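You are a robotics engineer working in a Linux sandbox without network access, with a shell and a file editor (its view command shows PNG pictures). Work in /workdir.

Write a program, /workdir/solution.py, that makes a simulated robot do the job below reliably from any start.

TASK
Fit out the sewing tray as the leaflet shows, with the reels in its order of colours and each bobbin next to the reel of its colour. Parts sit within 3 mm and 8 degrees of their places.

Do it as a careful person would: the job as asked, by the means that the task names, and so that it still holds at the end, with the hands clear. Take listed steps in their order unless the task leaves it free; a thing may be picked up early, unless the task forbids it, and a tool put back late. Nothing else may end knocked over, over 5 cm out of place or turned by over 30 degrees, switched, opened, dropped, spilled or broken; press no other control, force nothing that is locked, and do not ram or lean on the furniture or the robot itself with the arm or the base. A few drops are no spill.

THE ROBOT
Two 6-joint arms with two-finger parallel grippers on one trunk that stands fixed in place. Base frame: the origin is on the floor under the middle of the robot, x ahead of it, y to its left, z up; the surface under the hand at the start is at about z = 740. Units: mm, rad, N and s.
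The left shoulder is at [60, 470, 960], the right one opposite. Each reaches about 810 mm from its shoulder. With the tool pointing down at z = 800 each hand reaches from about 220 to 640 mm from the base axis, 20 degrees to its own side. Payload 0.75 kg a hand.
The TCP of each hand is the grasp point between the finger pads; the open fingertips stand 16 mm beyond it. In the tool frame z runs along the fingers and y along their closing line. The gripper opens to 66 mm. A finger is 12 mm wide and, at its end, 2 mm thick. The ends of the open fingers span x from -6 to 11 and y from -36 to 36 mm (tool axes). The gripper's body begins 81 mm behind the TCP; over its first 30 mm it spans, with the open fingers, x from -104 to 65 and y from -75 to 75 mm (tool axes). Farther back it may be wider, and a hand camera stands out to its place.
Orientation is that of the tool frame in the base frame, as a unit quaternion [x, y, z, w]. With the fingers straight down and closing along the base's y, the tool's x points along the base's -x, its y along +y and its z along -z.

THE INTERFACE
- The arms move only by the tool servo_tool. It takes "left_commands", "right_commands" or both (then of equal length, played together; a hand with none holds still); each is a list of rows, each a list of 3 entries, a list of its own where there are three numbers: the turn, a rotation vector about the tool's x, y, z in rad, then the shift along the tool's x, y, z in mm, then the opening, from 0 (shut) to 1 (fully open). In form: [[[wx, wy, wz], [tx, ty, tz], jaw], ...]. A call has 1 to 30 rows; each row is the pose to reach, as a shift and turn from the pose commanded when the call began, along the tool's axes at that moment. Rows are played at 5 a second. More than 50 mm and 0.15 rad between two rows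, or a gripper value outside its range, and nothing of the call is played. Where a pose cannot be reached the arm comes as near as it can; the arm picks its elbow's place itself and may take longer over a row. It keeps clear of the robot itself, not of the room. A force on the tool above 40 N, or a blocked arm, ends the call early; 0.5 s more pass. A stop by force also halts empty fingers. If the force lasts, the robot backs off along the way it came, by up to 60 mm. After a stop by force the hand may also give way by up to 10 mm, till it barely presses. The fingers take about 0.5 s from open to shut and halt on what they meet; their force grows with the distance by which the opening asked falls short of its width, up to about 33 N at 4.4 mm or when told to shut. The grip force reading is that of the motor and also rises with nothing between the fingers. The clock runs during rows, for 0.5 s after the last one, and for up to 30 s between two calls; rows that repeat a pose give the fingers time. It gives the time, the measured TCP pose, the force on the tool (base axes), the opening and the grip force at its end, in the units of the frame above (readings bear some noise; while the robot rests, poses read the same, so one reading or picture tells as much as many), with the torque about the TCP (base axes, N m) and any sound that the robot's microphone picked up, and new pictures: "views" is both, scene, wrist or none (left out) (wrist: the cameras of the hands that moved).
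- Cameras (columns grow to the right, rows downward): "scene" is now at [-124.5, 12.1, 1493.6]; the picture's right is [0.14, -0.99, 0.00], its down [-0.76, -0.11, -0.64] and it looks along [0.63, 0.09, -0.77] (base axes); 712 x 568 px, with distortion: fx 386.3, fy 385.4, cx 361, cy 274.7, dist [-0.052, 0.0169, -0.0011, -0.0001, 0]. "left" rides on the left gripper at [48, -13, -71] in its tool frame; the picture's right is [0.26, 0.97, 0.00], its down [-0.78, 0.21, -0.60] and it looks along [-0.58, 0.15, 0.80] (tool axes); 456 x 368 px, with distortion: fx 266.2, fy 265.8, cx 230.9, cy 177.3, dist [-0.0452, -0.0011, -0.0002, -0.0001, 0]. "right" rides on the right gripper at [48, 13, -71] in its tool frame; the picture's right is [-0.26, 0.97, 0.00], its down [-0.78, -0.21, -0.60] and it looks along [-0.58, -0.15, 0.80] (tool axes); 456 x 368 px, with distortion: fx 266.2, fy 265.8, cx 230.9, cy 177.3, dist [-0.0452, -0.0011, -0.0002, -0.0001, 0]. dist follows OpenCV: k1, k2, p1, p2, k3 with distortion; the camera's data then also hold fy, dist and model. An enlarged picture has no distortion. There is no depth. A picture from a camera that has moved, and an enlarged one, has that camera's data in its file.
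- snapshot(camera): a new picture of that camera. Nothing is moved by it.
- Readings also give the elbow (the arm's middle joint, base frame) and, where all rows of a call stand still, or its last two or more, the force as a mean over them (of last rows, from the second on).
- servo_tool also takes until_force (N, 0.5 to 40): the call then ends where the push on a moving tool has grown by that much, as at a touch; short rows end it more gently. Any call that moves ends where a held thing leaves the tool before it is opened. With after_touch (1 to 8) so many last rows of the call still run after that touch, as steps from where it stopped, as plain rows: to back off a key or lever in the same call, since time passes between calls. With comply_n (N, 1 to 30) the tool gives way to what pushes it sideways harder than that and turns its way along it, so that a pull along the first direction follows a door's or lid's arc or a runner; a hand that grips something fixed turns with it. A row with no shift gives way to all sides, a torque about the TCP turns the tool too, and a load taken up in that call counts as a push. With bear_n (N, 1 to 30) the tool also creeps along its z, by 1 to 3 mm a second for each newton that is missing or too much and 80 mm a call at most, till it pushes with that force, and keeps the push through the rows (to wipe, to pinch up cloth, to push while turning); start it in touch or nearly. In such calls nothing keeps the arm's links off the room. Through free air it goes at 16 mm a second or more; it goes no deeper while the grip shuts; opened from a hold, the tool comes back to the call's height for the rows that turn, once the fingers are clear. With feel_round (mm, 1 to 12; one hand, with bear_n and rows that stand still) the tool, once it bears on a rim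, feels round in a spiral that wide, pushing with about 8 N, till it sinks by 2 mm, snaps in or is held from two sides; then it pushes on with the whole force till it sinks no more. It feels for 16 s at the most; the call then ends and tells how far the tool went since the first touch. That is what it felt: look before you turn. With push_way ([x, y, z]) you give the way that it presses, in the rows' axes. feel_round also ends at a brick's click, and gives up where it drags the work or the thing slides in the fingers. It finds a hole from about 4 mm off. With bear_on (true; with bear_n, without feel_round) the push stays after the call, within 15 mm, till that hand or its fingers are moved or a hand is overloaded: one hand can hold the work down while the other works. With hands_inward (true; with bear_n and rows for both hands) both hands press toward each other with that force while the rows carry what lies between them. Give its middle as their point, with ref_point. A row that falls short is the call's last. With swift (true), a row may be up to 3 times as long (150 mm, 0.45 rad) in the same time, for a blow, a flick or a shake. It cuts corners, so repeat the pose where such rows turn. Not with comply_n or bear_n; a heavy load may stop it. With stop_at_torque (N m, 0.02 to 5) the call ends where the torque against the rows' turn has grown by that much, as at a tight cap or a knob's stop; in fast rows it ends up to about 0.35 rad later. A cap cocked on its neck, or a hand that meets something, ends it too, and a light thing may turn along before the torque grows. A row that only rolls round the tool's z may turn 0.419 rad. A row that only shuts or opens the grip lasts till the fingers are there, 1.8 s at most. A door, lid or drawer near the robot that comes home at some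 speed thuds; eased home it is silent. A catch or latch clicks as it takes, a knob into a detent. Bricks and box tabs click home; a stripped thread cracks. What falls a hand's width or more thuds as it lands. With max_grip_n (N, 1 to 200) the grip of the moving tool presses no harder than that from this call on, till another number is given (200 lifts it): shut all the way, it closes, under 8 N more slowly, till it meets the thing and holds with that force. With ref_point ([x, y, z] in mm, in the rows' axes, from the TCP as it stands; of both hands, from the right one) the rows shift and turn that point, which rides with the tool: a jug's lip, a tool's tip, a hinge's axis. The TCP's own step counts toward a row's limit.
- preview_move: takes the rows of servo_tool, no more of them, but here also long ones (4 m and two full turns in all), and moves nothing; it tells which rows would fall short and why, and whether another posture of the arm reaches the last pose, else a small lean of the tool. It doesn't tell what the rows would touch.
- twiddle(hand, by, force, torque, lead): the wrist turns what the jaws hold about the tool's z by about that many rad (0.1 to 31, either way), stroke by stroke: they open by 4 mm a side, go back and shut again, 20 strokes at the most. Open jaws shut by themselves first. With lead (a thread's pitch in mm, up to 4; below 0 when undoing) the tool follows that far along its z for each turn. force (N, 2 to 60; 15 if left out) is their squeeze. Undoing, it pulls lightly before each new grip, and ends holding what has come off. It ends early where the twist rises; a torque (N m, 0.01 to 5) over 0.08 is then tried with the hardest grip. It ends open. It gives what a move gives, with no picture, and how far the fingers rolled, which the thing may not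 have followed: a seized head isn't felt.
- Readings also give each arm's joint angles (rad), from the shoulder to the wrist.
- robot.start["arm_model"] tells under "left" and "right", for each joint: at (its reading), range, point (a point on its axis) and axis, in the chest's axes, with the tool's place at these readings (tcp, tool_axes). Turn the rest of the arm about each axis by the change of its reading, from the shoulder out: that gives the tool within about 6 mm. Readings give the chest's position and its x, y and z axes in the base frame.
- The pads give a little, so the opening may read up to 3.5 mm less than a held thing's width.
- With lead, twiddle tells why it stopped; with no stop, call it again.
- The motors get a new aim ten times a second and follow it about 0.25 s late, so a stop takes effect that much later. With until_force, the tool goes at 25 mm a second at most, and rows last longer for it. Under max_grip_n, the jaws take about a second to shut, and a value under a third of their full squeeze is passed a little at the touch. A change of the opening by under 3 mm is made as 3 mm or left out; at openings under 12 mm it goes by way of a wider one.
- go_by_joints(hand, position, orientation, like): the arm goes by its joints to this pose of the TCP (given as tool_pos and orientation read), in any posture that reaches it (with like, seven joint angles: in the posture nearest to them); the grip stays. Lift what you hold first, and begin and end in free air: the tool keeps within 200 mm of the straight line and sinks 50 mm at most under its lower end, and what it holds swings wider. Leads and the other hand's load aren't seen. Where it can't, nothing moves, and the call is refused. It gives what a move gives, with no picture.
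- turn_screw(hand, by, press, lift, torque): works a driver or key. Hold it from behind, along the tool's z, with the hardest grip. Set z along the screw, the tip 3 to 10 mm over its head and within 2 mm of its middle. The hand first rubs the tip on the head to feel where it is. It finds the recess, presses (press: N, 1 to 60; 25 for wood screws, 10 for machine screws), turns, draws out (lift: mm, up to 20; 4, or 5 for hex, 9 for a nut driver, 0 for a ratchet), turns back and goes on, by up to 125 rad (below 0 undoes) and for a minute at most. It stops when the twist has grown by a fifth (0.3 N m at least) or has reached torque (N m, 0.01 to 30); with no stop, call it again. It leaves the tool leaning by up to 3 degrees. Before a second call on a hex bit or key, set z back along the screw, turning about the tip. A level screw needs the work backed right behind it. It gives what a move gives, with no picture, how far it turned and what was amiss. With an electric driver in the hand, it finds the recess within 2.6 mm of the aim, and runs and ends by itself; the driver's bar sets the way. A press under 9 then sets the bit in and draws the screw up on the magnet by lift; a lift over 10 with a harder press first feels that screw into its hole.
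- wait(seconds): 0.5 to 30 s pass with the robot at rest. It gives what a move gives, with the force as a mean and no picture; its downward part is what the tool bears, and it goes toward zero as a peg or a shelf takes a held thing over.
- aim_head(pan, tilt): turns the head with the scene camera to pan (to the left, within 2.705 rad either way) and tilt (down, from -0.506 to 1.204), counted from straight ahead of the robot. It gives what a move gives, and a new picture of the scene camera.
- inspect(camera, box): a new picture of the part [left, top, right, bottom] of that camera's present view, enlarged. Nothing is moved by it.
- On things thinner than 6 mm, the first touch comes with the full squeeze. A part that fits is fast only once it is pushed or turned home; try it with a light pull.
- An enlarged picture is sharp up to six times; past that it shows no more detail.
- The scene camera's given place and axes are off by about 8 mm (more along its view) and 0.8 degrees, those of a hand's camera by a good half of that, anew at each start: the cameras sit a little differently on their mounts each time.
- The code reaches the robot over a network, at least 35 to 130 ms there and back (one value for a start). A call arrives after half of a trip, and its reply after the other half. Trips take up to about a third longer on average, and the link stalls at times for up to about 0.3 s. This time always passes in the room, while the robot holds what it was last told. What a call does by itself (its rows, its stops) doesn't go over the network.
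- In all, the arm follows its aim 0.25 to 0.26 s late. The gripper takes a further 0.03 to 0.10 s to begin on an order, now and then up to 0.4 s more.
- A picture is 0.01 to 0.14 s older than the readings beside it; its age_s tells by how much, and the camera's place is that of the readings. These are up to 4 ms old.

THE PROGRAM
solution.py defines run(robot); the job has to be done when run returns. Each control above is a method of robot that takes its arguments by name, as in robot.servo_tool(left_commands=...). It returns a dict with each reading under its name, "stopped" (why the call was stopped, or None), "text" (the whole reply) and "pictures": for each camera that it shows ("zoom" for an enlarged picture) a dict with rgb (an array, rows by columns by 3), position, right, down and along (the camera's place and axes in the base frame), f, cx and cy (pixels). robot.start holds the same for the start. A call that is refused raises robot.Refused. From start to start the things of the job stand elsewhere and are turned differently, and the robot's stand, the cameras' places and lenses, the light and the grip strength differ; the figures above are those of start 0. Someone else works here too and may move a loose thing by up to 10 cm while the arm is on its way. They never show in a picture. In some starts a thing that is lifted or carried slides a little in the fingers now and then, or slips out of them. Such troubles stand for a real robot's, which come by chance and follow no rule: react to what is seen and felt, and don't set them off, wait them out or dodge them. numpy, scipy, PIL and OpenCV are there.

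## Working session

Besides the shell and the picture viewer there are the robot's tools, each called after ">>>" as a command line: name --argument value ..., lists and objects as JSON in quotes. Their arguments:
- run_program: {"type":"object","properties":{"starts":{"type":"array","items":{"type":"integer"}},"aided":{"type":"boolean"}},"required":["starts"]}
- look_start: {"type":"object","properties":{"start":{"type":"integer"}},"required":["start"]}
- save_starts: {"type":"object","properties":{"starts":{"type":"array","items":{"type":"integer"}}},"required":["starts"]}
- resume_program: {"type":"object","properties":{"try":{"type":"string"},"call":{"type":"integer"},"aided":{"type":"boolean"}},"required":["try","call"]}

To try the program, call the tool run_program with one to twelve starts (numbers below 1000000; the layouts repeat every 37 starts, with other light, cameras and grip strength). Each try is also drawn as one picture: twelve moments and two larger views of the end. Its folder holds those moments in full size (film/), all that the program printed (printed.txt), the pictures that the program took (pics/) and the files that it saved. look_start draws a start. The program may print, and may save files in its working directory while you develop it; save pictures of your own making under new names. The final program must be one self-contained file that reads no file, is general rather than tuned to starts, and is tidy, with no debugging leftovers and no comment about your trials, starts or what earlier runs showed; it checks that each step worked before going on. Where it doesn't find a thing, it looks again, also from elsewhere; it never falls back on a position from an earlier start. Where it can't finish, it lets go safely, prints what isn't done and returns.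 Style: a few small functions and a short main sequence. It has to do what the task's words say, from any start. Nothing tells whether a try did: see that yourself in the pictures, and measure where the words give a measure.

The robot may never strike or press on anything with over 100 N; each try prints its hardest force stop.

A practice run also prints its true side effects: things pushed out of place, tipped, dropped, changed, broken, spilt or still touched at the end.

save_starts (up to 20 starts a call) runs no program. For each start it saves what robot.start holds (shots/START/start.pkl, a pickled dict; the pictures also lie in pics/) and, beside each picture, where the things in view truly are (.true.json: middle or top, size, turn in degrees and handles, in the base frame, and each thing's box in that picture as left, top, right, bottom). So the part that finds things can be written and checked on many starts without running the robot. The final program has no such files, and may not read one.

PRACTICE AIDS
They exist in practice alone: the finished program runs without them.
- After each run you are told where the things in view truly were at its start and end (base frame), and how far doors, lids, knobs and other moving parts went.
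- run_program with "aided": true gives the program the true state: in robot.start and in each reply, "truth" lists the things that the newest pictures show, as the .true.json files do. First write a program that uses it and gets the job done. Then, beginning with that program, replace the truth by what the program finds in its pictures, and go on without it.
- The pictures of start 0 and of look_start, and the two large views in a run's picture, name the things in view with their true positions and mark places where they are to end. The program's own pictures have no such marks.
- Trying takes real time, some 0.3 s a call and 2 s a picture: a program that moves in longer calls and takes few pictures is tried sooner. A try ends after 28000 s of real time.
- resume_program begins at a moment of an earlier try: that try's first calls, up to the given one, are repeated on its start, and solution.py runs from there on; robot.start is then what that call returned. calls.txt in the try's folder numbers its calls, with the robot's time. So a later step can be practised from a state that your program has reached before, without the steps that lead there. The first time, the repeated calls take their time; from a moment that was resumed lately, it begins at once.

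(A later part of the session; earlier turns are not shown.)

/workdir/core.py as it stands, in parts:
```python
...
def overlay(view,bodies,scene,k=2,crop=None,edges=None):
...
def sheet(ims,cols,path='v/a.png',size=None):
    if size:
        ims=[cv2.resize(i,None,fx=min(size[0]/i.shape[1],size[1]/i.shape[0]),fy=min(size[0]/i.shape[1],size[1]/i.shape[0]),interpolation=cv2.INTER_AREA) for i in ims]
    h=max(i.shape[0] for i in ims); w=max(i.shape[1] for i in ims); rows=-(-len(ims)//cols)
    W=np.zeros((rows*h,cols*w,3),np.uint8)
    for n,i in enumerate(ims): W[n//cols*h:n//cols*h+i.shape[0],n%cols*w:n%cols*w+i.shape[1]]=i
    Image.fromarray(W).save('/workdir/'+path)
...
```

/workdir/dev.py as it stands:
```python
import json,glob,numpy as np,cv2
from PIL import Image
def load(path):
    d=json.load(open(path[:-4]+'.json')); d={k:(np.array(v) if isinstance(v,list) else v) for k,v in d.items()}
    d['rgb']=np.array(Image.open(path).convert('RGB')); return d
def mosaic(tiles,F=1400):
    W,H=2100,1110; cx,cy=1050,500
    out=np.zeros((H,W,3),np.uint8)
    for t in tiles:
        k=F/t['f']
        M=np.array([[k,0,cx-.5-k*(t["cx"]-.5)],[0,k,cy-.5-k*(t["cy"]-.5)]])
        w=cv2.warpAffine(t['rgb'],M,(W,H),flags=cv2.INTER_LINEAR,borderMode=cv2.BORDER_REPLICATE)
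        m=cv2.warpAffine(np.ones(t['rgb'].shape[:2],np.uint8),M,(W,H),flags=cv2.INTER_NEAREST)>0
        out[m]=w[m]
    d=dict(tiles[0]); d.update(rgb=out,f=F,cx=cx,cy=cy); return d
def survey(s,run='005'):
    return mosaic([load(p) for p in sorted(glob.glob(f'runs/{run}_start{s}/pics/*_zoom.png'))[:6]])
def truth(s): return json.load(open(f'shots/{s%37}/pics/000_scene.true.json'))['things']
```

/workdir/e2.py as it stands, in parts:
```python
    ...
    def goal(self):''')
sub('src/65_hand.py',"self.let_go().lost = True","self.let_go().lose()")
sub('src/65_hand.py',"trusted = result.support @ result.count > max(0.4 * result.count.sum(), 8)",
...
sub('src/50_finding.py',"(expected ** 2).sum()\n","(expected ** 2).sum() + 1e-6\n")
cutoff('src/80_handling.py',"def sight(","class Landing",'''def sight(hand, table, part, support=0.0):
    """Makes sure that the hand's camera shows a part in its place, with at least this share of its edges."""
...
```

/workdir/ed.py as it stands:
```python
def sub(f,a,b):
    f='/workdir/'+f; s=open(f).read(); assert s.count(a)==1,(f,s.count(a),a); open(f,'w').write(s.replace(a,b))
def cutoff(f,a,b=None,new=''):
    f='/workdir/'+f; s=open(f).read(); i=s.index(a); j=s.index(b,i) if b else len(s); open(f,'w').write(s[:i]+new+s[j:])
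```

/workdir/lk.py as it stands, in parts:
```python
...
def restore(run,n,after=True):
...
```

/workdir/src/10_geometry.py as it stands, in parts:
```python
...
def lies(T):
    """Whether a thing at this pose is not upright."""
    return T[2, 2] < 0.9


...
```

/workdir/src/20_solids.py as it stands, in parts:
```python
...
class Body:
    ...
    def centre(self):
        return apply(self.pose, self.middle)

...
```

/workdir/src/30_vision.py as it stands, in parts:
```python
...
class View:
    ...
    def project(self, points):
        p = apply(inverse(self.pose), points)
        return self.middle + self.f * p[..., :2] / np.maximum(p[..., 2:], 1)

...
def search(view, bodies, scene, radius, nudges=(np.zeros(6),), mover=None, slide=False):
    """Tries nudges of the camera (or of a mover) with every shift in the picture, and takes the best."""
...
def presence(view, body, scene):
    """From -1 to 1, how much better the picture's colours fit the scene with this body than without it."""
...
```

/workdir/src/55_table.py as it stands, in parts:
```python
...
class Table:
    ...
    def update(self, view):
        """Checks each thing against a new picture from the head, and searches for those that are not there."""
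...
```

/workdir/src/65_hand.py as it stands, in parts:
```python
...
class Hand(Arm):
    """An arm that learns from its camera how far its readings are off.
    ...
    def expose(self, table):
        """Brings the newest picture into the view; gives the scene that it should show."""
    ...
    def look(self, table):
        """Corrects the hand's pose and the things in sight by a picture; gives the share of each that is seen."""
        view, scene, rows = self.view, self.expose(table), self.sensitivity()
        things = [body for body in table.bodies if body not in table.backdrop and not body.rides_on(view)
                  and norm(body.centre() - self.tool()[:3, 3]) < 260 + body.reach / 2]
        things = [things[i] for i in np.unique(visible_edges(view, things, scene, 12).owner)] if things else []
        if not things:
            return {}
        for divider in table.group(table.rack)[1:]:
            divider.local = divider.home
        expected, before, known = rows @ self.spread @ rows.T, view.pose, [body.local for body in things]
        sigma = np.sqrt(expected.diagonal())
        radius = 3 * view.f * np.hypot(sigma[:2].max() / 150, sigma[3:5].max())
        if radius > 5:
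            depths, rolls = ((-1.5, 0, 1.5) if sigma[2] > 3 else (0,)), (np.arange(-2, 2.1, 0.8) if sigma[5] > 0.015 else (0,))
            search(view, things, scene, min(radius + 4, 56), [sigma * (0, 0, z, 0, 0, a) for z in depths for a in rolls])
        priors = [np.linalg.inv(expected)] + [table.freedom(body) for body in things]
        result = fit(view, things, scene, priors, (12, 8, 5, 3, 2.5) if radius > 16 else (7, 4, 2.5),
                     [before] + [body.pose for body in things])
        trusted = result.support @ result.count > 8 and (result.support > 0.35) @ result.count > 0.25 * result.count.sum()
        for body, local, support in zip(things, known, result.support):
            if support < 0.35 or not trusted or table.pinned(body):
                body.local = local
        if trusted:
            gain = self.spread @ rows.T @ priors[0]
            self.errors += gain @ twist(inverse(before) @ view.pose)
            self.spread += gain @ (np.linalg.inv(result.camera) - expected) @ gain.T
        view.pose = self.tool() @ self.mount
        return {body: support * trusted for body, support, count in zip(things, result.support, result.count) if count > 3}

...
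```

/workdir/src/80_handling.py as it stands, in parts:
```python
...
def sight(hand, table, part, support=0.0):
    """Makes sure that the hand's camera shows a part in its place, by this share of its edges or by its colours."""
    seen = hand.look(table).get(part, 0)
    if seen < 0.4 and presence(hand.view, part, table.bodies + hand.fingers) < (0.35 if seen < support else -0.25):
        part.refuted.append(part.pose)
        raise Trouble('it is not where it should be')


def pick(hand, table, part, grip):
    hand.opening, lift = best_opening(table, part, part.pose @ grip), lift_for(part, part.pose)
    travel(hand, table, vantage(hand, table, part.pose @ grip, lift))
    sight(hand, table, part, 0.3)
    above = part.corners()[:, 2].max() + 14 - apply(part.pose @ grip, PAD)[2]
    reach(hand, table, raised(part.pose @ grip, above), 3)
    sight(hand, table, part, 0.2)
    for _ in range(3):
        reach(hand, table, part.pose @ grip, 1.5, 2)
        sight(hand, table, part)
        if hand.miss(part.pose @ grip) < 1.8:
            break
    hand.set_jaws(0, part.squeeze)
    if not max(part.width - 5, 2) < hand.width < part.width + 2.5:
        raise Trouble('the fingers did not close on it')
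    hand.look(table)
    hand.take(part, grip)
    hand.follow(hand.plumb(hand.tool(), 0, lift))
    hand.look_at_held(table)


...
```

```bash
cd /workdir; for d in runs/034_*/; do echo "${d:5} unseen: $(grep -h CHECK $d/trace.txt | grep -o '[a-z ]*:unseen' | tr '\n' ' ') tilt: $(grep -h CHECK $d/trace.txt | grep -oE '[a-z ]*:[-0-9.,]* t[2-9][0-9]* ' | tr '\n' ' ')"; done; n=$(grep -n "TROUBLE" runs/034_start102/trace.txt | sed -n 2p | cut -d: -f1); sed -n "$((n-8)),$((n+22))p" runs/034_start102/trace.txt | cut -c1-170
```

```text
034_start102/ unseen:  needle case:unseen  tilt: 
034_start107/ unseen:  thimble:unseen  needle case:unseen  tilt: 
034_start111/ unseen:  thimble:unseen  needle case:unseen  tilt: 
034_start114/ unseen:  thimble:unseen  needle case:unseen  tilt: 
034_start38/ unseen:  tilt: 
034_start41/ unseen:  tilt: 
034_start42/ unseen:  needle case:unseen  tilt: 
034_start44/ unseen:  thimble:unseen  needle case:unseen  tilt: 
034_start45/ unseen:  ribbon:unseen  block:unseen  thimble:unseen  needle case:unseen  tilt: 
034_start48/ unseen:  tilt: 
034_start51/ unseen:  ribbon:unseen  block:unseen  thimble:unseen  needle case:unseen  tilt: 
034_start95/ unseen:  thimble:unseen  needle case:unseen  tilt: 
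[619 1480s]     LAND block h 0.6 err -0.6 0.0 0.5 | -2 3 1 F [0 0 5] 
[619 1480s]     RESULT block True 
[621 1484s]   look 236 r corr 0.3 0.0 -0.1 | 0 -0 0 trat:0.62 racr:1.00 lond:0.88 shod:0.93 pinp:0.46 canc:0.16 ribr:0.82 blob:0.83 neec:1.00
[623 1489s]   look 237 r corr 0.2 0.3 -0.2 | 2 -0 1 trat:0.54 racr:0.88 lond:0.93 shod:0.88 shod:0.70 grer:0.61 purr:0.75 rair:0.72 greb:0.85 purb:0.75 pinp:0.88 canc:0.7
[623 1489s]     RELEASED block -0.8 0.2 -0.0 | -0 0 2 True
[623 1490s] PLAN thimble right tilt 0 cost 0.2 grip [-0.   0.  11.7] from [ 528.31 -447.08  740.  ] 
[627 1501s]   look 238 r corr 0.0 0.0 0.0 | 0 0 0 thit:0.00
[627 1501s]   presence 0.32 thimble
[627 1501s] TROUBLE it is not where it should be
[636 1515s] survey 239
[636 1522s] UPDATE lond:p0.15 rair:p0.33 shod:p0.03 shod:p-0.09 blob:p0.82 pinp:p0.53 canc:p0.56 ribr:p0.59 neec:0.91 redr:p0.47 blur:p0.36 yelr:p0.43 grer:p0.42 purr:p0.
[636 1522s]    moved tray 552.5 0.4 740.0 | 0 -0 -1689 -> 551.5 -1.1 740.0 | 0 -0 -1694 
[636 1522s]    moved thimble 528.3 -447.1 740.0 | -0 -0 0 -> 521.3 -443.1 748.2 | 450 1524 -450 
[636 1524s] PLAN thimble right tilt 55 cost 1.4 grip [-1.5   0.   13.37] from [ 521.28 -443.1   748.2 ] VIA [ 365. -300.]
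[638 1530s]   look 240 r corr 0.0 0.0 0.0 | 0 0 0 thit:0.00
[638 1530s]   presence -0.18 thimble
[638 1530s] TROUBLE it is not where it should be
[646 1542s] survey 241
[646 1550s] UPDATE lond:p0.15 rair:p0.33 shod:p0.03 shod:p-0.09 blob:p0.82 pinp:p0.53 canc:p0.56 ribr:p0.59 neec:0.92 redr:p0.47 blur:p0.36 yelr:p0.43 grer:p0.42 purr:p0.
[646 1550s]    moved thimble 521.3 -443.1 748.2 | 450 1524 -450 -> 527.9 -447.2 740.0 | -0 -0 -0 
[646 1550s] PLAN needle case right tilt 0 cost 0.1 grip [ 0.   0.  49.7] from [ 400.39 -118.89  740.  ] 
[649 1560s]   look 242 r corr -0.0 -1.8 0.4 | 2 -1 7 trat:0.94 blob:0.86 neec:0.89
[650 1562s]   reach 1 miss 1.3 0.7 0.6 1.6 | -6 6 1 run-in 0 w 30.4
[651 1563s]   look 243 r corr 0.1 0.2 0.2 | 0 -1 -0 trat:0.75 blob:0.93 neec:0.96
[653 1568s]   reach 2 miss 0.4 -0.1 -0.1 0.9 | 2 -2 4 run-in 18 w 30.4
[654 1569s]   look 244 r corr -0.0 -0.1 0.2 | -0 0 0 trat:0.72 blob:0.70 neec:0.93
[656 1571s]   look 245 r corr -0.1 0.1 0.0 | 1 0 0 trat:0.73 blob:0.70 neec:0.93
[658 1575s]   held 0.92 0.0 0.0 -0.0 | -8 -2 0
[662 1591s]   look 246 r corr -0.1 0.6 0.2 | 2 -0 -1 trat:0.58 racr:0.72 lond:0.65 shod:0.74 shod:0.72 purr:0.23 rair:0.63 purb:0.64 pinp:0.66 canc:1.00 ribr:0.92 blob:0.
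[662 1592s]   held 0.74 0.0 -0.1 -0.0 | 0 1 0
[662 1592s]     LAND needle case h 59.1 err -0.8 2.2 59.0 | 6 14 1 F [2 2 1] 
```

```bash
cd /workdir && export OMP_NUM_THREADS=1 && n=$(grep -n "PLAN thimble" runs/034_start102/trace.txt | sed -n 3p | cut -d: -f1); sed -n "$((n)),$((n+8))p" runs/034_start102/trace.txt | cut -c1-170; python3 lk.py 034_start102 r238 238
```

```text
[675 1618s] PLAN thimble right tilt -25 cost 0.2 grip [-0.    0.   13.28] from [ 527.88 -447.24  740.  ] 
[679 1627s]   look 253 r corr 0.1 -0.1 0.1 | 0 0 0 thit:0.78
[680 1629s]   reach 1 miss 2.2 1.9 -0.4 1.8 | 1 4 -0 run-in 0 w 29.8
[681 1630s]   look 254 r corr -0.0 -0.1 -0.1 | -0 0 0 thit:0.67
[682 1631s]   reach 1 miss 0.6 0.2 -0.3 -0.9 | -5 -7 -3 run-in 6 w 29.8
[683 1632s]   look 255 r corr -0.1 -0.1 0.3 | 0 0 0 thit:0.65
[685 1634s]   look 256 r corr -0.2 0.1 -0.2 | -0 -0 -0 thit:0.63
[687 1638s]   held 0.58 -0.1 -0.1 -0.0 | 1 -3 0
[691 1656s]   look 257 r corr -0.2 -0.2 -0.3 | 2 -3 -1 trat:0.51 racr:0.95 lond:0.96 shod:0.98 shod:0.70 grer:0.56 purr:0.75 rair:0.74 greb:0.73 purb:0.55 pinp:0.82 canc:
```

View /workdir/v/a.png

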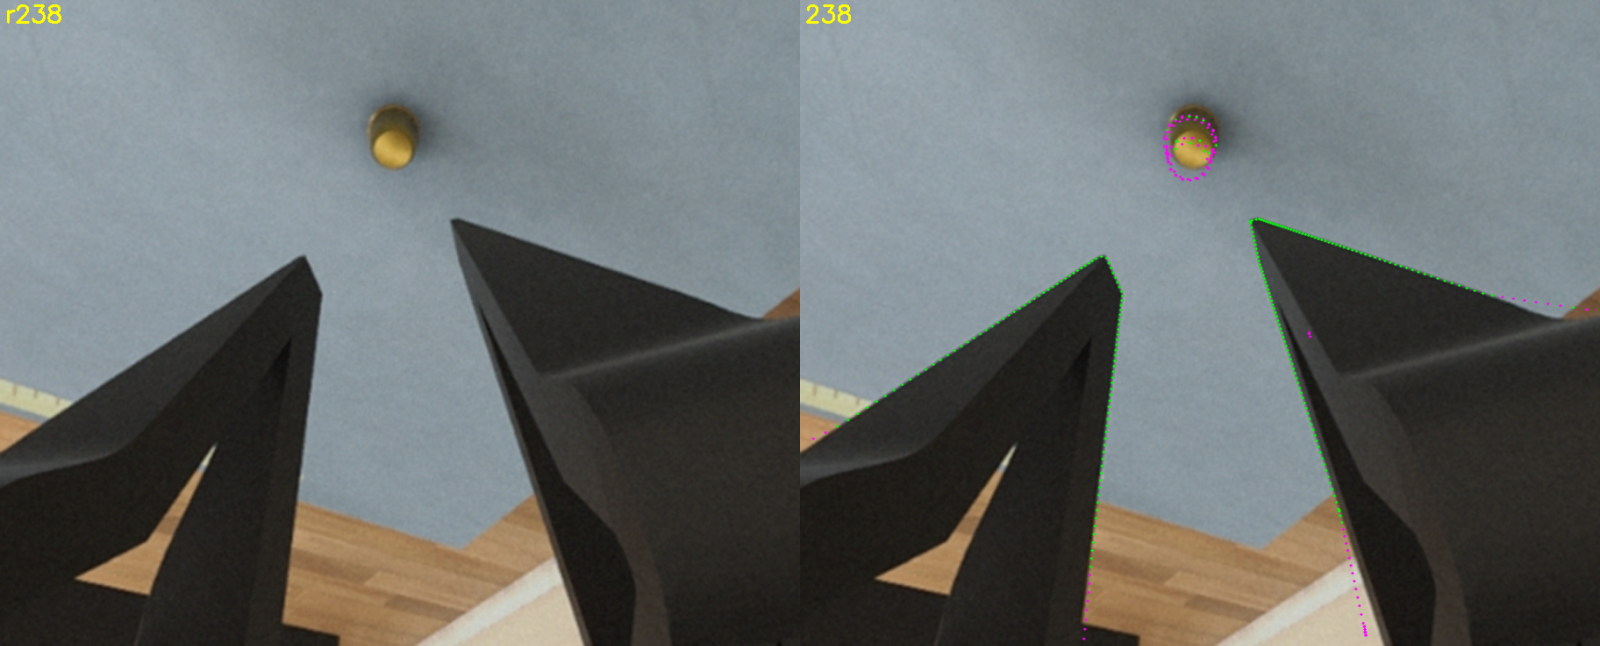

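```bash
cd /workdir && export OMP_NUM_THREADS=1 && cat > t80.py <<'EOF'
"""supports behind untrusted looks without the tray"""
from lk import *
import core,glob,re
F=core.fit; last={}
def spy(view,bodies,scene,*a,**k):
    r=F(view,bodies,scene,*a,**k); last.update(r=r,b=bodies,v=view.pose,radii=a[1]); return r
Hand.look.__globals__['fit']=spy
for f in sorted(glob.glob('runs/034_*/trace.txt')+glob.glob('runs/033_*/trace.txt')+glob.glob('runs/029_*/trace.txt')):
    run=f.split('/')[1]; L=open(f).read().split('\n')
    for i,l in enumerate(L[:-2]):
        m=re.search(r'look (\d+) . corr 0.0 0.0 0.0 \| 0 0 0 (.+)',l)
        if m and not re.search(r':(0\.[1-9]|1\.)',m[2]) and 'presence' in L[i+1]:
            h,T=restore(run,int(m[1]),False); b=h.view.pose; h.look(T); r=last['r']
            print(run[:3]+run[9:],m[1],L[i+1].split('presence')[1],'TR' if 'TROUBLE' in L[i+2] else '',len(last['radii']),'sum %.1f'%(r.support@r.count),' '.join('%s:%.2f/%d'%(x.name[:4],s,c) for x,s,c in zip(last['b'],r.support,r.count) if c>3))
EOF
python3 t80.py | cut -c1-120 | head -70
```

```text
02954 241  0.37 thimble  3 sum 6.0 thim:0.70/8
02961 254  0.49 thimble  3 sum 7.9 thim:0.70/11
02963 272  0.33 needle case  3 sum 10.6 need:0.34/30
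03339 193  0.59 green bobbin  3 sum 13.5 gree:0.35/38
03365 244  -0.89 thimble TR 3 sum 0.0 thim:0.00/22
03365 246  -0.09 thimble TR 5 sum 6.9 thim:0.43/16
03365 259  -0.02 thimble TR 3 sum 3.7 thim:0.27/13
03365 271  -0.22 thimble TR 5 sum 5.6 thim:0.32/17
03371 190  -0.92 purple bobbin TR 3 sum 0.0 purp:0.00/34
03372 185  -0.79 purple bobbin TR 3 sum 0.0 purp:0.00/31
034102 238  0.32 thimble TR 3 sum 7.0 thim:0.50/14
034102 240  -0.18 thimble TR 5 sum 5.0 thim:0.28/18
034111 118  -0.56 rail TR 3 sum 0.0 rail:0.00/95
03445 127  0.01 rail TR 3 sum 35.8 rack:0.94/8 rail:0.14/89 thim:0.82/17
03445 190  0.07 purple bobbin  3 sum 9.9 purp:0.28/34
03451 288  0.49 thimble  3 sum 6.9 tray:0.00/6 thim:0.44/15
```

```bash
cd /workdir && export OMP_NUM_THREADS=1 && python3 - <<'EOF'
from ed import *
sub('src/65_hand.py','result.support @ result.count > 8','result.support @ result.count > 5.5')
EOF
cat > t81.py <<'EOF'
from lk import *
ims=[]
for run,n in (('034_start102',238),('033_start65',246),('029_start54',241),('034_start51',288)):
    h,T=restore(run,n,False); p=[b for b in T.parts if b.name=='thimble'][0]; r=h.look(T); sc=h.expose(T); print(r.get(p),presence(h.view,p,sc))
    c=h.view.project(p.centre()).astype(int); ims.append(overlay(h.view,[p],sc,4)[max(4*(c[1]-40),0):4*(c[1]+40),4*(c[0]-40):4*(c[0]+40)])
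sheet(ims,4,size=(320,320))
EOF
python3 t81.py
```

```text
0.5030804582754694 0.53650177
0.4272997196182407 -0.08444635
0.7004012573273957 0.36483786
0.4355237000386874 0.5016175
```

View /workdir/v/a.png

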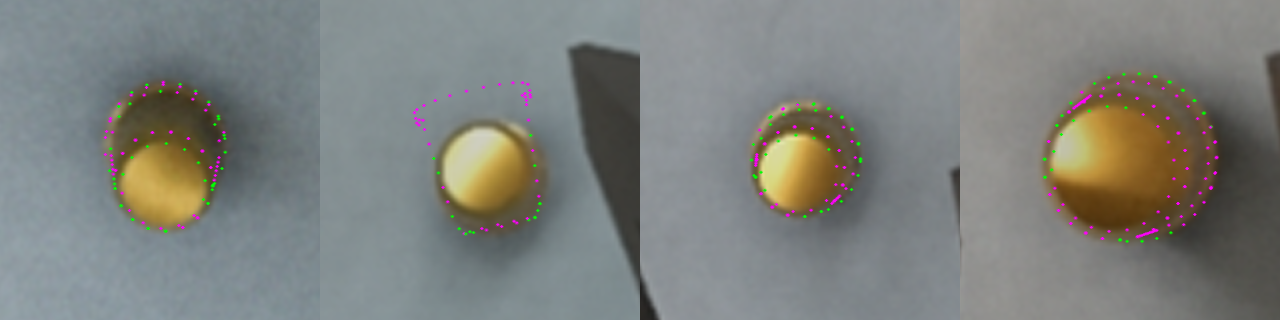

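```bash
cd /workdir && python3 - <<'EOF'
from ed import *
sub('src/80_handling.py','if seen < 0.4 and presence(','if seen < max(support, 0.4) and presence(')
sub('src/80_handling.py','sight(hand, table, part, 0.3)','sight(hand, table, part, 0.55 if lies(part.pose) else 0.3)')
EOF
cat src/60_arm.py src/70_planning.py
```

```text
# ---------------------------------------------------------------- moving an arm

OPEN = 66.0
SAG = np.array([0, -24, -11, 1, -4, -1]) * 1e-3
FRICTION = np.array([2, 18, 10, 1, 1, 1]) * 1e-3
RUN_UP = np.array([8, 30, 50, 6, -80, 6]) * 1e-3


class Arm:
    """Moves an arm through postures, leading each joint by as much as its sag and friction hold it back."""

    def __init__(self, robot, side):
        self.robot, self.side, self.opening, self.sag, self.eagerness = robot, side, OPEN, SAG.copy(), 0.9
        self.q = read_joints(robot.start, side)
        self.note(robot.start)
        self.slacken()
        self.aim, self.adrift = self.q, True

    def note(self, reply):
        self.reply, self.q, self.width = reply, read_joints(reply, self.side), reply[self.side + '_width']

    def slacken(self):
        """Lets the next move begin where the arm is, with no joint pushing either way."""
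        self.asked, self.lead = self.q, np.zeros(6)

    def rows_to(self, aims):
        """The aims with so many between them that no row is too long."""
        rows = [self.aim]
        for aim in aims:
            rates = [jacobian(self.side, q) @ (aim - rows[-1]) for q in (rows[-1], aim)]
            count = max(max(norm(rate[:3]) / 36, norm(rate[3:]) / 0.1) for rate in rates)
            rows += list(np.linspace(rows[-1], aim, int(max(count, np.abs(aim - rows[-1]).max() / 0.1)) + 2)[1:])
        return rows[1:]

    def play(self, aims, **options):
        rows = self.rows_to(aims)
        for some in np.array_split(rows, len(rows) // 28 + 1):
            steps = [twist(inverse(forward(self.side, self.aim)) @ forward(self.side, row)) for row in some]
            commands = [[step[3:].tolist(), step[:3].tolist(), self.opening / OPEN] for step in steps]
            try:
                self.note(self.robot.servo_tool(**{self.side + '_commands': commands}, views='none', **options))
            except self.robot.Refused as refusal:
                raise Trouble(f'a move was refused: {refusal}')
            self.aim = some[-1]
            short = next((why for key, why in self.reply.items() if 'out of reach' in key), None)
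            astray = np.abs(self.aim - self.sag - self.q).max() > 0.12 and 'it did not follow its command'
            if self.reply['stopped'] or short or astray:
                self.slacken()
                self.aim, self.adrift = self.q + self.sag, True
                raise Trouble(f'the arm stopped: {self.reply["stopped"] or short or astray}')

    def follow(self, postures, **options):
        aims = []
        for q in postures:
            self.asked, self.lead = q, (self.lead + 2.5 * (q - self.asked)).clip(-FRICTION, FRICTION)
            aims.append(q + self.sag + self.lead)
        self.play(aims + aims[-1:] * 2, **options)

    def swoop(self, start, descent):
        """Runs up to a descent with each joint turning always the same way, so that the miss tells the sag."""
        top = (descent[0] - RUN_UP).clip(JOINT_LOW - 0.08, JOINT_HIGH + 0.03)
        self.follow([start, top, *np.linspace(top, descent[0], 6), *descent[1:]])
        self.sag += self.eagerness * (self.asked - self.q).clip(-0.015, 0.015)
        self.eagerness = max(0.6 * self.eagerness, 0.3)

    def set_jaws(self, opening, squeeze=200):
        self.opening = opening
        self.follow([self.asked] * (1 if squeeze > 30 else 5), max_grip_n=squeeze)

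    def resync(self, q):
        """Goes through free air to a posture, in a way that tells again what pose the robot is commanded to."""
        tool = forward(self.side, q + SAG)
        try:
            self.note(self.robot.go_by_joints(hand=self.side, position=tool[:3, 3].tolist(),
                                              orientation=Rotation.from_matrix(tool[:3, :3]).as_quat().tolist()))
        except self.robot.Refused:
            return
        self.slacken()
        self.sag, self.adrift = SAG.copy(), bool(self.reply['stopped'])
        self.aim = (self.q if self.adrift else q) + SAG
# ---------------------------------------------------------------- choosing hand, grip and way

HOVER, FAR = 82.0, 580.0
TILTS = np.radians([-40, -35, -30, -25, -20, -10, 0, 10, 20, 25, 30, 35, 40, 45, 50, 55, 60])
SIDE_TILTS = np.radians([-130, -110, -90, -70, -50, 70, 90, 110, 130, 145])
NEAR_SPOTS = [(330, y) for y in (-170, 0, 170)]
FAR_SPOTS = [(330, -330), (330, 330)] + [(x, y) for x in (460, 590) for y in (-390, -260, -130, 0, 130, 260, 390)]
TUCKED = np.array([0, 0, 1.7, 0, 1.2, 0])


def gripper_points(opening):
    """Points on the gripper's outside, and the room that each needs."""
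    levels = [np.ravel([z, *xs, *ys]) for z, xs, ys in FINGER[::-1]]
    points = []
    for z in (16.7, 13, 9, 5, 0, -6, -13, -21, -30, -42, -55, -68):
        _, x0, x1, y0, y1 = (np.interp(z, [level[0] for level in levels], column) for column in np.transpose(levels))
        outline = [(x, y1) for x in np.linspace(x0, x1, 4)] + [(x0, y0), (x1, y0)]
        points += [(x, sign * (opening / 2 + y), z) for x, y in outline for sign in (-1, 1)]
    blocks = (((-32, 32), (-75, 75), (-81, -81)), ((-104, -40), (-22, 22), (-125, -90)), ((40, 65), (-28, 28), (-81, -81)),
              ((57, 57), (-28, 28), (-66, -66)), ((-30, 30), (-30, 30), (-170, -170)))
    body = [point for block in blocks
            for point in itertools.product(*(np.linspace(a, b, int((b - a) / 20 + 1.9)) for a, b in block))]
    return np.array(points + body), np.r_[np.zeros(len(points)), np.full(len(body), 6.0)]


def gaps_at(tools, points, needs, bodies):
    """The least clearance of the points at each pose of the tool."""
    gaps = [clearance(points @ some[:, :3, :3].transpose(0, 2, 1) + some[:, None, :3, 3], bodies, needs=needs).min(1)
            for some in np.array_split(tools, len(tools) // 1000 + 1)]
    return np.concatenate(gaps)


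def grips_of(part):
    """The tool's poses in the part's frame at which it may be held, and how little each is liked."""
    closings = {ROUND: [0], 1: [0, np.pi] if part.width < 30 else np.arange(4) * np.pi / 2}.get(part.sides, [0, np.pi])
    grips, costs = [], []
    for offset, closing, tilt in itertools.product(part.offsets, closings, np.r_[TILTS, SIDE_TILTS]):
        level = part.level + 5.7 * np.cos(tilt) + 5 * abs(np.sin(tilt)) if tilt in TILTS else part.high[2] / 2
        spot = offset * abs(np.cos(closing)), offset * abs(np.sin(closing)), level
        grips.append(pose(spot, (0, 0, closing)) @ pose(turn=(0, np.pi - tilt, 0)) @ pose(-PAD))
        costs.append((offset / 50) ** 2)
    for grip in part.tried:
        apart = (np.array(grips)[:, None] - part.twins(np.eye(4)) @ grip) * (3, 3, 3, 0.05)
        costs += 1.5 * np.exp(-(apart ** 2).sum((2, 3)).min(1))
    alone = Body(part.name, part.solids, upright(0, 0, 2 * TABLE))
    clear = gaps_at(alone.pose @ grips, *gripper_points(OPEN), [alone]) > 1
    return np.array(grips)[clear], np.array(costs)[clear]


def opening_for(part, gap):
    return min(max(part.width + 2 * gap, 14), OPEN)


def best_opening(table, part, tool):
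    """The opening that leaves the fingers most room on both sides."""
    def room(opening):
        outside = gaps_at(tool[None], *gripper_points(opening), table.others(part))[0]
        return round(min(outside, (opening - part.width) / 2), 1)
    return max((opening_for(part, gap) for gap in (7, 6, 5, 4, 3, 2)), key=room)


def lift_for(part, at):
    """How far a part at this pose is lifted to be carried."""
    return max(TABLE + HOVER - apply(at, list(itertools.product(*zip(part.low, part.high))))[:, 2].min(), 40)


def ratings(hand, part, at, grips, gap, bodies, slack=0.0):
    """For each grip the cost of holding the part at this pose, and the tool's pose that it is for."""
    tools = part.twins(at)[:, None] @ grips
    tilts = np.arctan2(-tools[..., 2, 0], -tools[..., 2, 2])
    fine = (np.abs(tools[..., 2, 1]) < 0.2) & (np.abs(tilts - tilts.clip(TILTS[0], TILTS[-1])) < 0.03 + 0.3 * slack)
    room, costs = np.zeros(fine.shape), np.full(fine.shape, np.inf)
    room[fine] = np.min([joint_room(hand.joints(raised(tools[fine], h))) for h in (0, lift_for(part, at))], 0) + 0.03 * slack
    fine = room > 0
    gaps = gaps_at(tools[fine], *gripper_points(opening_for(part, gap)), bodies) + slack
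    costs[fine] = np.where(gaps > 0.5, 0.03 / (room[fine] + 0.015) + 3 / gaps.clip(0.1) + 0.75 * (tilts[fine] + 0.05) ** 2, np.inf)
    best = costs.argmin(0), np.arange(len(grips))
    return costs[best], tools[best]


def seat_cost(hands, part, bodies):
    return min(ratings(hand, part, part.goal(), grips_of(part)[0], 2, bodies)[0].min() for hand in hands)


def free_spots(table, part, anchors):
    """Poses on the bare table, near some anchors, at which a part may be set down for a new grip."""
    spots = np.array(list(itertools.product(range(275, 680, 30), range(-450, 451, 30), [TABLE + 10])), float)
    outline = part.low + (part.high - part.low) * np.array(list(itertools.product(np.linspace(0, 1, 9), (0, 1), (0, 1))))
    rests = yaws(1) if part.sides == ROUND else yaws(12 // part.sides, 2 * np.pi / part.sides)
    bodies, found = table.others(part), []
    openness = 0.2 * clearance(spots + 50 * UP, bodies, 60)
    for rest in rests + part.on_side(12 * lies(part.pose)):
        covered = spots[:, None] + np.unique(apply(rest, outline).round() * (1, 1, 0), axis=0)
        room = np.minimum(clearance(covered + 10 * UP, bodies), table.margin(covered) - 20).min(1)
        merits = [room + openness - 0.05 * norm(spots[:, :2] - anchor, axis=1) for anchor in anchors]
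        found += [upright(*spots[i, :2]) @ rest for i in np.unique(np.argmax(merits, 1)) if room[i] > 14]
    return found


def plan(hands, table, part):
    """The next leg on a part's way: a hand, the tool's pose in the part's frame, and a spot if not the seat.

    A part too close to the trunk for any square grip is taken with the hand leaning away from it.
    A part that lies on its side is first stood up on the table.
    """
    (grips, dislike), bodies = grips_of(part), table.others(part)

    def rated(at, gap):
        costs, tools = zip(*(ratings(hand, part, raised(at, 1.5 * lies(at)), grips, gap, bodies) for hand in hands))
        return np.array(costs) + dislike / 2, np.array(tools)

    (start, tools), end = rated(part.pose, 4.5), rated(part.goal(), 2)[0]
    if np.isinf(start.min()):
        start, tools = rated(pose(part.centre(), (0, 0.15, 0)) @ pose(-part.centre()) @ part.pose, 3)
    spots, stops, togo, bother = [], [], np.array([end]), 4.5 if part.long else 1.5
    costs = start + togo + 30 * lies(part.pose)
    for enough, anchors in ((3.5 + bother, NEAR_SPOTS), (9 + bother, FAR_SPOTS)):
        if costs.min() > enough and np.isfinite(start.min() + end.min()):
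            spots += free_spots(table, part, anchors)
            stops += [rated(spot, 4.5)[0] for spot in spots[len(stops):]]
            for _ in range(3):
                togo = np.array([end] + [stop + bother + (stop + togo[int(lies(spot)):]).min(initial=np.inf)
                                         for spot, stop in zip(spots, stops)])
            costs = np.r_[costs[:1], start + togo[1:]]
    if np.isinf(costs.min()):
        raise Trouble('no grip reaches it')
    s, h, g = np.unravel_index(costs.argmin(), costs.shape)
    return hands[h], inverse(part.pose) @ tools[h, g], spots[s - 1] if s else None


def next_part(hands, table):
    """Of the parts that are due in the earliest step the first, or one whose seat the others would shut in."""
    def urgency(part):
        bodies = table.others(part) + [Body(other.name, other.solids, other.goal()) for other in due if other is not part]
        return part.failures < 2, max(seat_cost(hands, part, bodies), 3)

    due = next(filter(None, ([part for part in step if part.due()] for step in table.steps)), [])
    return max(due, key=urgency, default=None)


def wanted_pull(hands, table, part):
    """How far to draw the tray toward the robot: once if it is barely in reach, again only if a seat is not."""
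    tray, known, costs = table.tray, table.tray.pose, []
    rim = apply(known, tray.outline()) * (1, 1, 0) + (TABLE + 10) * UP
    gaps = clearance(rim - np.outer(range(5, 31, 5), (1, 0, 0))[:, None], table.others(tray)).min(1)
    free = 5 * np.cumprod(gaps > 8).sum()
    for shift in (12, 0, -free):
        tray.pose = pose((shift, 0, 0)) @ known
        costs.append(seat_cost(hands, part, table.others(part)))
    tray.pose = known
    needed, helpful = np.isinf(costs[1]), costs[0] > costs[2] + 1.2 or known[0, 3] > FAR
    return free * (free >= 10 and table.pulls < (4 if needed else helpful))


def plan_pull(hands, table):
    """A hand to take the tray by its near wall, and the tool's pose in the tray's frame, if there is room."""
    near = upright(0, -62 * np.sign(table.tray.pose[0, 1]), 0)
    wall = Part('wall', [box((-90, 90), (-4.5, 4.5), (0, RIM), 'tray')], table.tray, near, width=9, level=RIM - 13,
                entry=0, sides=2, offsets=range(-80, 81, 20))
    grips, dislike = grips_of(wall)
    costs, tools = zip(*(ratings(hand, wall, wall.goal(), grips, 5, table.others(wall)) for hand in hands))
    if np.isinf(np.min(costs)):
        return None
    h, g = np.unravel_index((costs + dislike).argmin(), np.shape(costs))
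    return hands[h], inverse(table.tray.pose) @ tools[h][g]


def gaps_along(hand, table, postures):
    """The clearance of the hand, with what it holds, in each of these postures."""
    points, needs = gripper_points(max(hand.opening, hand.width))
    if hand.held:
        load = apply(inverse(hand.grip()), hand.held.outline())
        points, needs = np.r_[points, load], np.r_[needs, np.zeros(len(load))]
    bodies = [body for body in table.bodies if not body.rides_on(hand.view)] + [TRUNK]
    return gaps_at(np.array([hand.tool(q) for q in postures]), points, needs, bodies)


def way_to(hand, table, q):
    """Postures from the present one to another, drawn in toward the shoulder as far as the things need."""
    share = np.linspace(0, 1, int(np.abs(q - hand.q).max() / 0.07) + 3)[:, None]
    line, found = hand.q + share * (q - hand.q), []
    for tuck in (0, 0.1, 0.2, 0.35, 0.5, 0.75, 1):
        way = line + tuck * np.sin(np.pi * share).clip(0) ** 0.7 * (TUCKED - line) * (0, 1, 1, 1, 1, 0)
        gaps = gaps_along(hand, table, way)
        found.append((gaps.min(), way[1:]))
        if gaps.min() > min(gaps[0], gaps[-1]) - 1:
            break
    return max(found, key=lambda f: f[0])[1]


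def descent_to(hand, table, tool):
    """The shortest straight descent to a pose that a slanting run-up can lead to without touching anything."""
    for height in range(0, 60, 6):
        descent = hand.plumb(tool, height, 0)
        gaps = gaps_along(hand, table, descent[0] - np.outer((0, 0.12, 0.25, 0.4, 0.6, 0.8, 1), RUN_UP))
        if gaps.min() > min(gaps[0], 3.5) - 0.2 and gaps[-3:].min() > 5:
            break
    return descent


def vantage(hand, table, tool, lift):
    """A posture over a pose of the tool from which the camera sees what the fingers hold there."""
    back = -1.3 * lift * tool[:3, 2] * (1, 1, 0) * (tool[2, 0] < 0)
    for share in (1, 0.6, 0.3):
        q = hand.joints(pose(share * back) @ raised(tool, lift))
        if joint_room(q) > 0 and gaps_along(hand, table, [q])[0] > 12:
            return q
    return hand.posture(raised(tool, lift), 20)
```

```bash
cd /workdir && cat src/10_geometry.py src/40_kinematics.py; sed -n 95,168p src/20_solids.py
```

```text
"""Fits out the sewing tray as its leaflet shows.

The head camera finds the parts, a planner chooses hand and grip for each, and the hand's camera
guides every grip and every insertion by fitting solid models to the edges in its pictures.
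Units: mm, rad, N. A pose is a 4 x 4 matrix; a twist is a shift followed by a rotation vector.
"""
import copy
import itertools
from dataclasses import dataclass

import cv2
import numpy as np
from scipy.spatial import ConvexHull
from scipy.spatial.transform import Rotation

TABLE = 740.0
UP = np.array([0.0, 0.0, 1.0])
norm = np.linalg.norm


class Trouble(Exception):
    """A step did not work out."""


MISHAPS = Trouble, ValueError, cv2.error


# ---------------------------------------------------------------- poses

def pose(shift=(0, 0, 0), turn=(0, 0, 0)):
    T = np.eye(4)
    T[:3, :3] = cv2.Rodrigues(np.array(turn, float))[0]
    T[:3, 3] = shift
    return T


def upright(x, y, z=TABLE, yaw=0.0):
    return pose((x, y, z), (0, 0, yaw))


def inverse(T):
    out = np.eye(4)
    out[:3, :3] = T[:3, :3].T
    out[:3, 3] = -T[:3, :3].T @ T[:3, 3]
    return out


def apply(T, points):
    return np.asarray(points, float) @ T[:3, :3].T + T[:3, 3]


def twist(T):
    return np.concatenate([T[:3, 3], Rotation.from_matrix(T[:3, :3]).as_rotvec()])


def stepped(T, step):
    return T @ pose(step[:3], step[3:])


def raised(T, height):
    return pose((0, 0, height)) @ T


def yaw_of(T):
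    return np.arctan2(T[1, 0], T[0, 0])


def lies(T):
    """Whether a thing at this pose is not upright."""
    return T[2, 2] < 0.9


def yaws(count, span=np.pi):
    return [upright(0, 0, 0, span * i / count) for i in range(count)]


def unit(v):
    return v / (norm(v, axis=-1, keepdims=True) + 1e-12)


# ---------------------------------------------------------------- kinematics

SIDE = dict(left=1, right=-1)
UPPER_ARM, FOREARM, WRIST = np.array([59.5, 300.0]), 300.0, 199.8
JOINT_LOW = np.array([-2.0, -1.2, 0.33, -1.9, 0.25, -3.0])
JOINT_HIGH = np.array([2.0, 1.21, 2.9, 1.9, 2.15, 3.0])


def shoulder(side):
    return np.array([60.0, 470.0 * SIDE[side], 960.0])


def joint_frames(side, q):
    """The frame after each of the six joints, then the tool's. Both arms count their joints like the right one."""
    offsets = [shoulder(side), (0, 0, 0), (UPPER_ARM[0], 0, UPPER_ARM[1]), (0, 0, FOREARM), (0, 0, 0), (0, 0, 0)]
    frames = [np.eye(4)]
    for offset, axis, angle in zip(offsets, (2, 1, 1, 2, 1, 2), q):
        frames.append(frames[-1] @ pose(offset, np.eye(3)[axis] * angle))
    return frames[1:] + [frames[-1] @ pose((0, 0, WRIST))]


def forward(side, q):
    return joint_frames(side, q)[-1]


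def jacobian(side, q):
    """The tool's twist, in its own frame, for a turn of each joint."""
    *frames, tool = joint_frames(side, q)
    axes = np.array([frame[:3, axis] for frame, axis in zip(frames, (2, 1, 1, 2, 1, 2))])
    shifts = np.cross(axes, tool[:3, 3] - np.array([frame[:3, 3] for frame in frames]))
    return np.r_[(shifts @ tool[:3, :3]).T, (axes @ tool[:3, :3]).T]


def joints_for(side, tool):
    """Joint angles for one or many tool poses, elbow up; nan where out of reach."""
    x, y, z = np.moveaxis(tool[..., :3, 3] - WRIST * tool[..., :3, 2] - shoulder(side), -1, 0)
    out, upper = np.hypot(x, y), norm(UPPER_ARM)
    with np.errstate(invalid='ignore'):
        bend = np.arccos((out ** 2 + z ** 2 - upper ** 2 - FOREARM ** 2) / (2 * upper * FOREARM))
    lean = np.arctan2(out, z) - np.arctan2(FOREARM * np.sin(bend), upper + FOREARM * np.cos(bend))
    waist, kink = np.arctan2(y, x), np.arctan2(*UPPER_ARM)
    c, s, cp, sp = np.cos(waist), np.sin(waist), np.cos(lean + bend), np.sin(lean + bend)
    forearm = np.stack([c * cp, s * cp, -sp, -s, c, 0 * c, c * sp, s * sp, cp], -1).reshape(np.shape(c) + (3, 3))
    w = forearm @ tool[..., :3, :3]
    return np.stack([waist, lean - kink, bend + kink, np.arctan2(w[..., 1, 2], w[..., 0, 2]),
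                     np.arccos(w[..., 2, 2].clip(-1, 1)), np.arctan2(w[..., 2, 1], -w[..., 2, 0])], -1)


def joint_room(q):
    """How far the joints stay from their limits; below 0 for a posture that cannot be taken."""
    return np.nan_to_num(np.minimum(q - JOINT_LOW, JOINT_HIGH - q).min(-1), nan=-1)


def read_pose(reply, side):
    return pose(reply[side + '_tool_pos'], Rotation.from_quat(reply[side + '_orientation']).as_rotvec())


def read_joints(reply, side):
    """The joint readings, made finer by the reading of the tool's pose."""
    q = np.delete(reply[side + '_joint angles'], 2) * np.where([1, 0, 0, 1, 0, 1], -SIDE[side], 1)
    rows, weights = jacobian(side, q), stiffness(0.06, 6e-4)
    miss = twist(inverse(forward(side, q)) @ read_pose(reply, side))
    return q + np.linalg.solve(rows.T @ weights @ rows + np.eye(6) / 3e-4 ** 2, rows.T @ weights @ miss)

def disc(radius, z, colour, at=(0, 0), layer=1):
    """A round mark or the mouth of a hole on a top face."""
    return Round(radius, z - 0.01, z + 0.01 * layer, colour, at)


def line_points(a, b, spacing):
    count = max(1, int(norm(b - a) / spacing + 0.5))
    share = (np.arange(count) + 0.5) / count
    return a + share[:, None] * (b - a), np.tile(unit(b - a), (count, 1))


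def rays_near(low, high, eye, rays):
    """Which rays pass through a bounding box."""
    t0, t1 = (low - eye) / (rays + 1e-12), (high - eye) / (rays + 1e-12)
    leave = np.maximum(t0, t1).min(1)
    return np.flatnonzero((np.minimum(t0, t1).max(1) <= leave + 1e-6) & (leave > 0))


class Body:
    """Solids that move together. A body that rides on a carrier moves with that."""

    lost = False

    def __init__(self, name, solids, at=None):
        self.name, self.solids, self.carrier, self.local = name, solids, None, at
        self.low = np.min([s.low for s in solids], 0)
        self.high = np.max([s.high for s in solids], 0)
        self.middle, self.reach = (self.low + self.high) / 2, norm(self.high - self.low) / 2

    @property
    def pose(self):
        return self.carrier.pose @ self.local if self.carrier else self.local

    @pose.setter
    def pose(self, at):
        self.local = inverse(self.carrier.pose) @ at if self.carrier else at

    def ride(self, carrier):
        """Puts the body on a carrier where it is; home keeps its pose on that."""
        at, self.carrier = self.pose, carrier
        self.pose = at
        self.home = self.local

    def rides_on(self, other):
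        return self.carrier is other or isinstance(self.carrier, Body) and self.carrier.rides_on(other)

    def centre(self):
        return apply(self.pose, self.middle)

    def corners(self):
        return apply(self.pose, list(itertools.product(*zip(self.low, self.high))))

    def berth(self):
        """How many times the usual distance is to be kept from the body."""
        return 1

    def outline(self):
        """Points along all edges, in the body's frame."""
        return np.concatenate([points for solid in self.solids for points, _ in solid.edges(1e4 * UP, 9)])


def clearance(points, bodies, far=20, needs=0.0):
    """How much more room than it needs each point has from the table and the bodies, exact up to the given distance."""
    flat, needs = points.reshape(-1, 3), np.broadcast_to(needs, points.shape[:-1]).ravel()
    gaps = np.minimum(flat[:, 2] - TABLE - needs, far)
    for body in bodies:
        corners, berth = body.corners(), body.berth()
        near = np.flatnonzero(flat[:, 2] < corners[:, 2].max() + far * berth)
        near = near[((flat[near] > corners.min(0) - far * berth) & (flat[near] < corners.max(0) + far * berth)).all(1)]
        local = apply(inverse(body.pose), flat[near])
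        for solid in body.solids if len(near) else ():
            gaps[near] = np.minimum(gaps[near], (solid.distance(local) - needs[near]) / berth)
    return gaps.reshape(points.shape[:-1])
```

```bash
cd /workdir && ls runs/034_start41 | grep -v "^look\|^before\|^survey"; ls runs/034_start41/film; ls runs/034_start41/pics | tail -5; python3 -c "
from PIL import Image; print(Image.open('runs/034_start41/film.png').size)"; du -sh runs; df -h /workdir | tail -1
```

```text
calls.pkl
calls.txt
endtruth.pkl
film
film.png
pics
printed.txt
solution.py
trace.txt
00_0s.png
01_62s.png
02_136s.png
03_223s.png
04_348s.png
05_540s.png
06_833s.png
07_1028s.png
08_1149s.png
09_1154s.png
10_1160s.png
11_1163s.png
671_scene.png
672_scene.json
672_scene.png
673_scene.json
673_scene.png
(1280, 1000)
17G	runs
/dev/vda        252G   19G   63G  23% /
```

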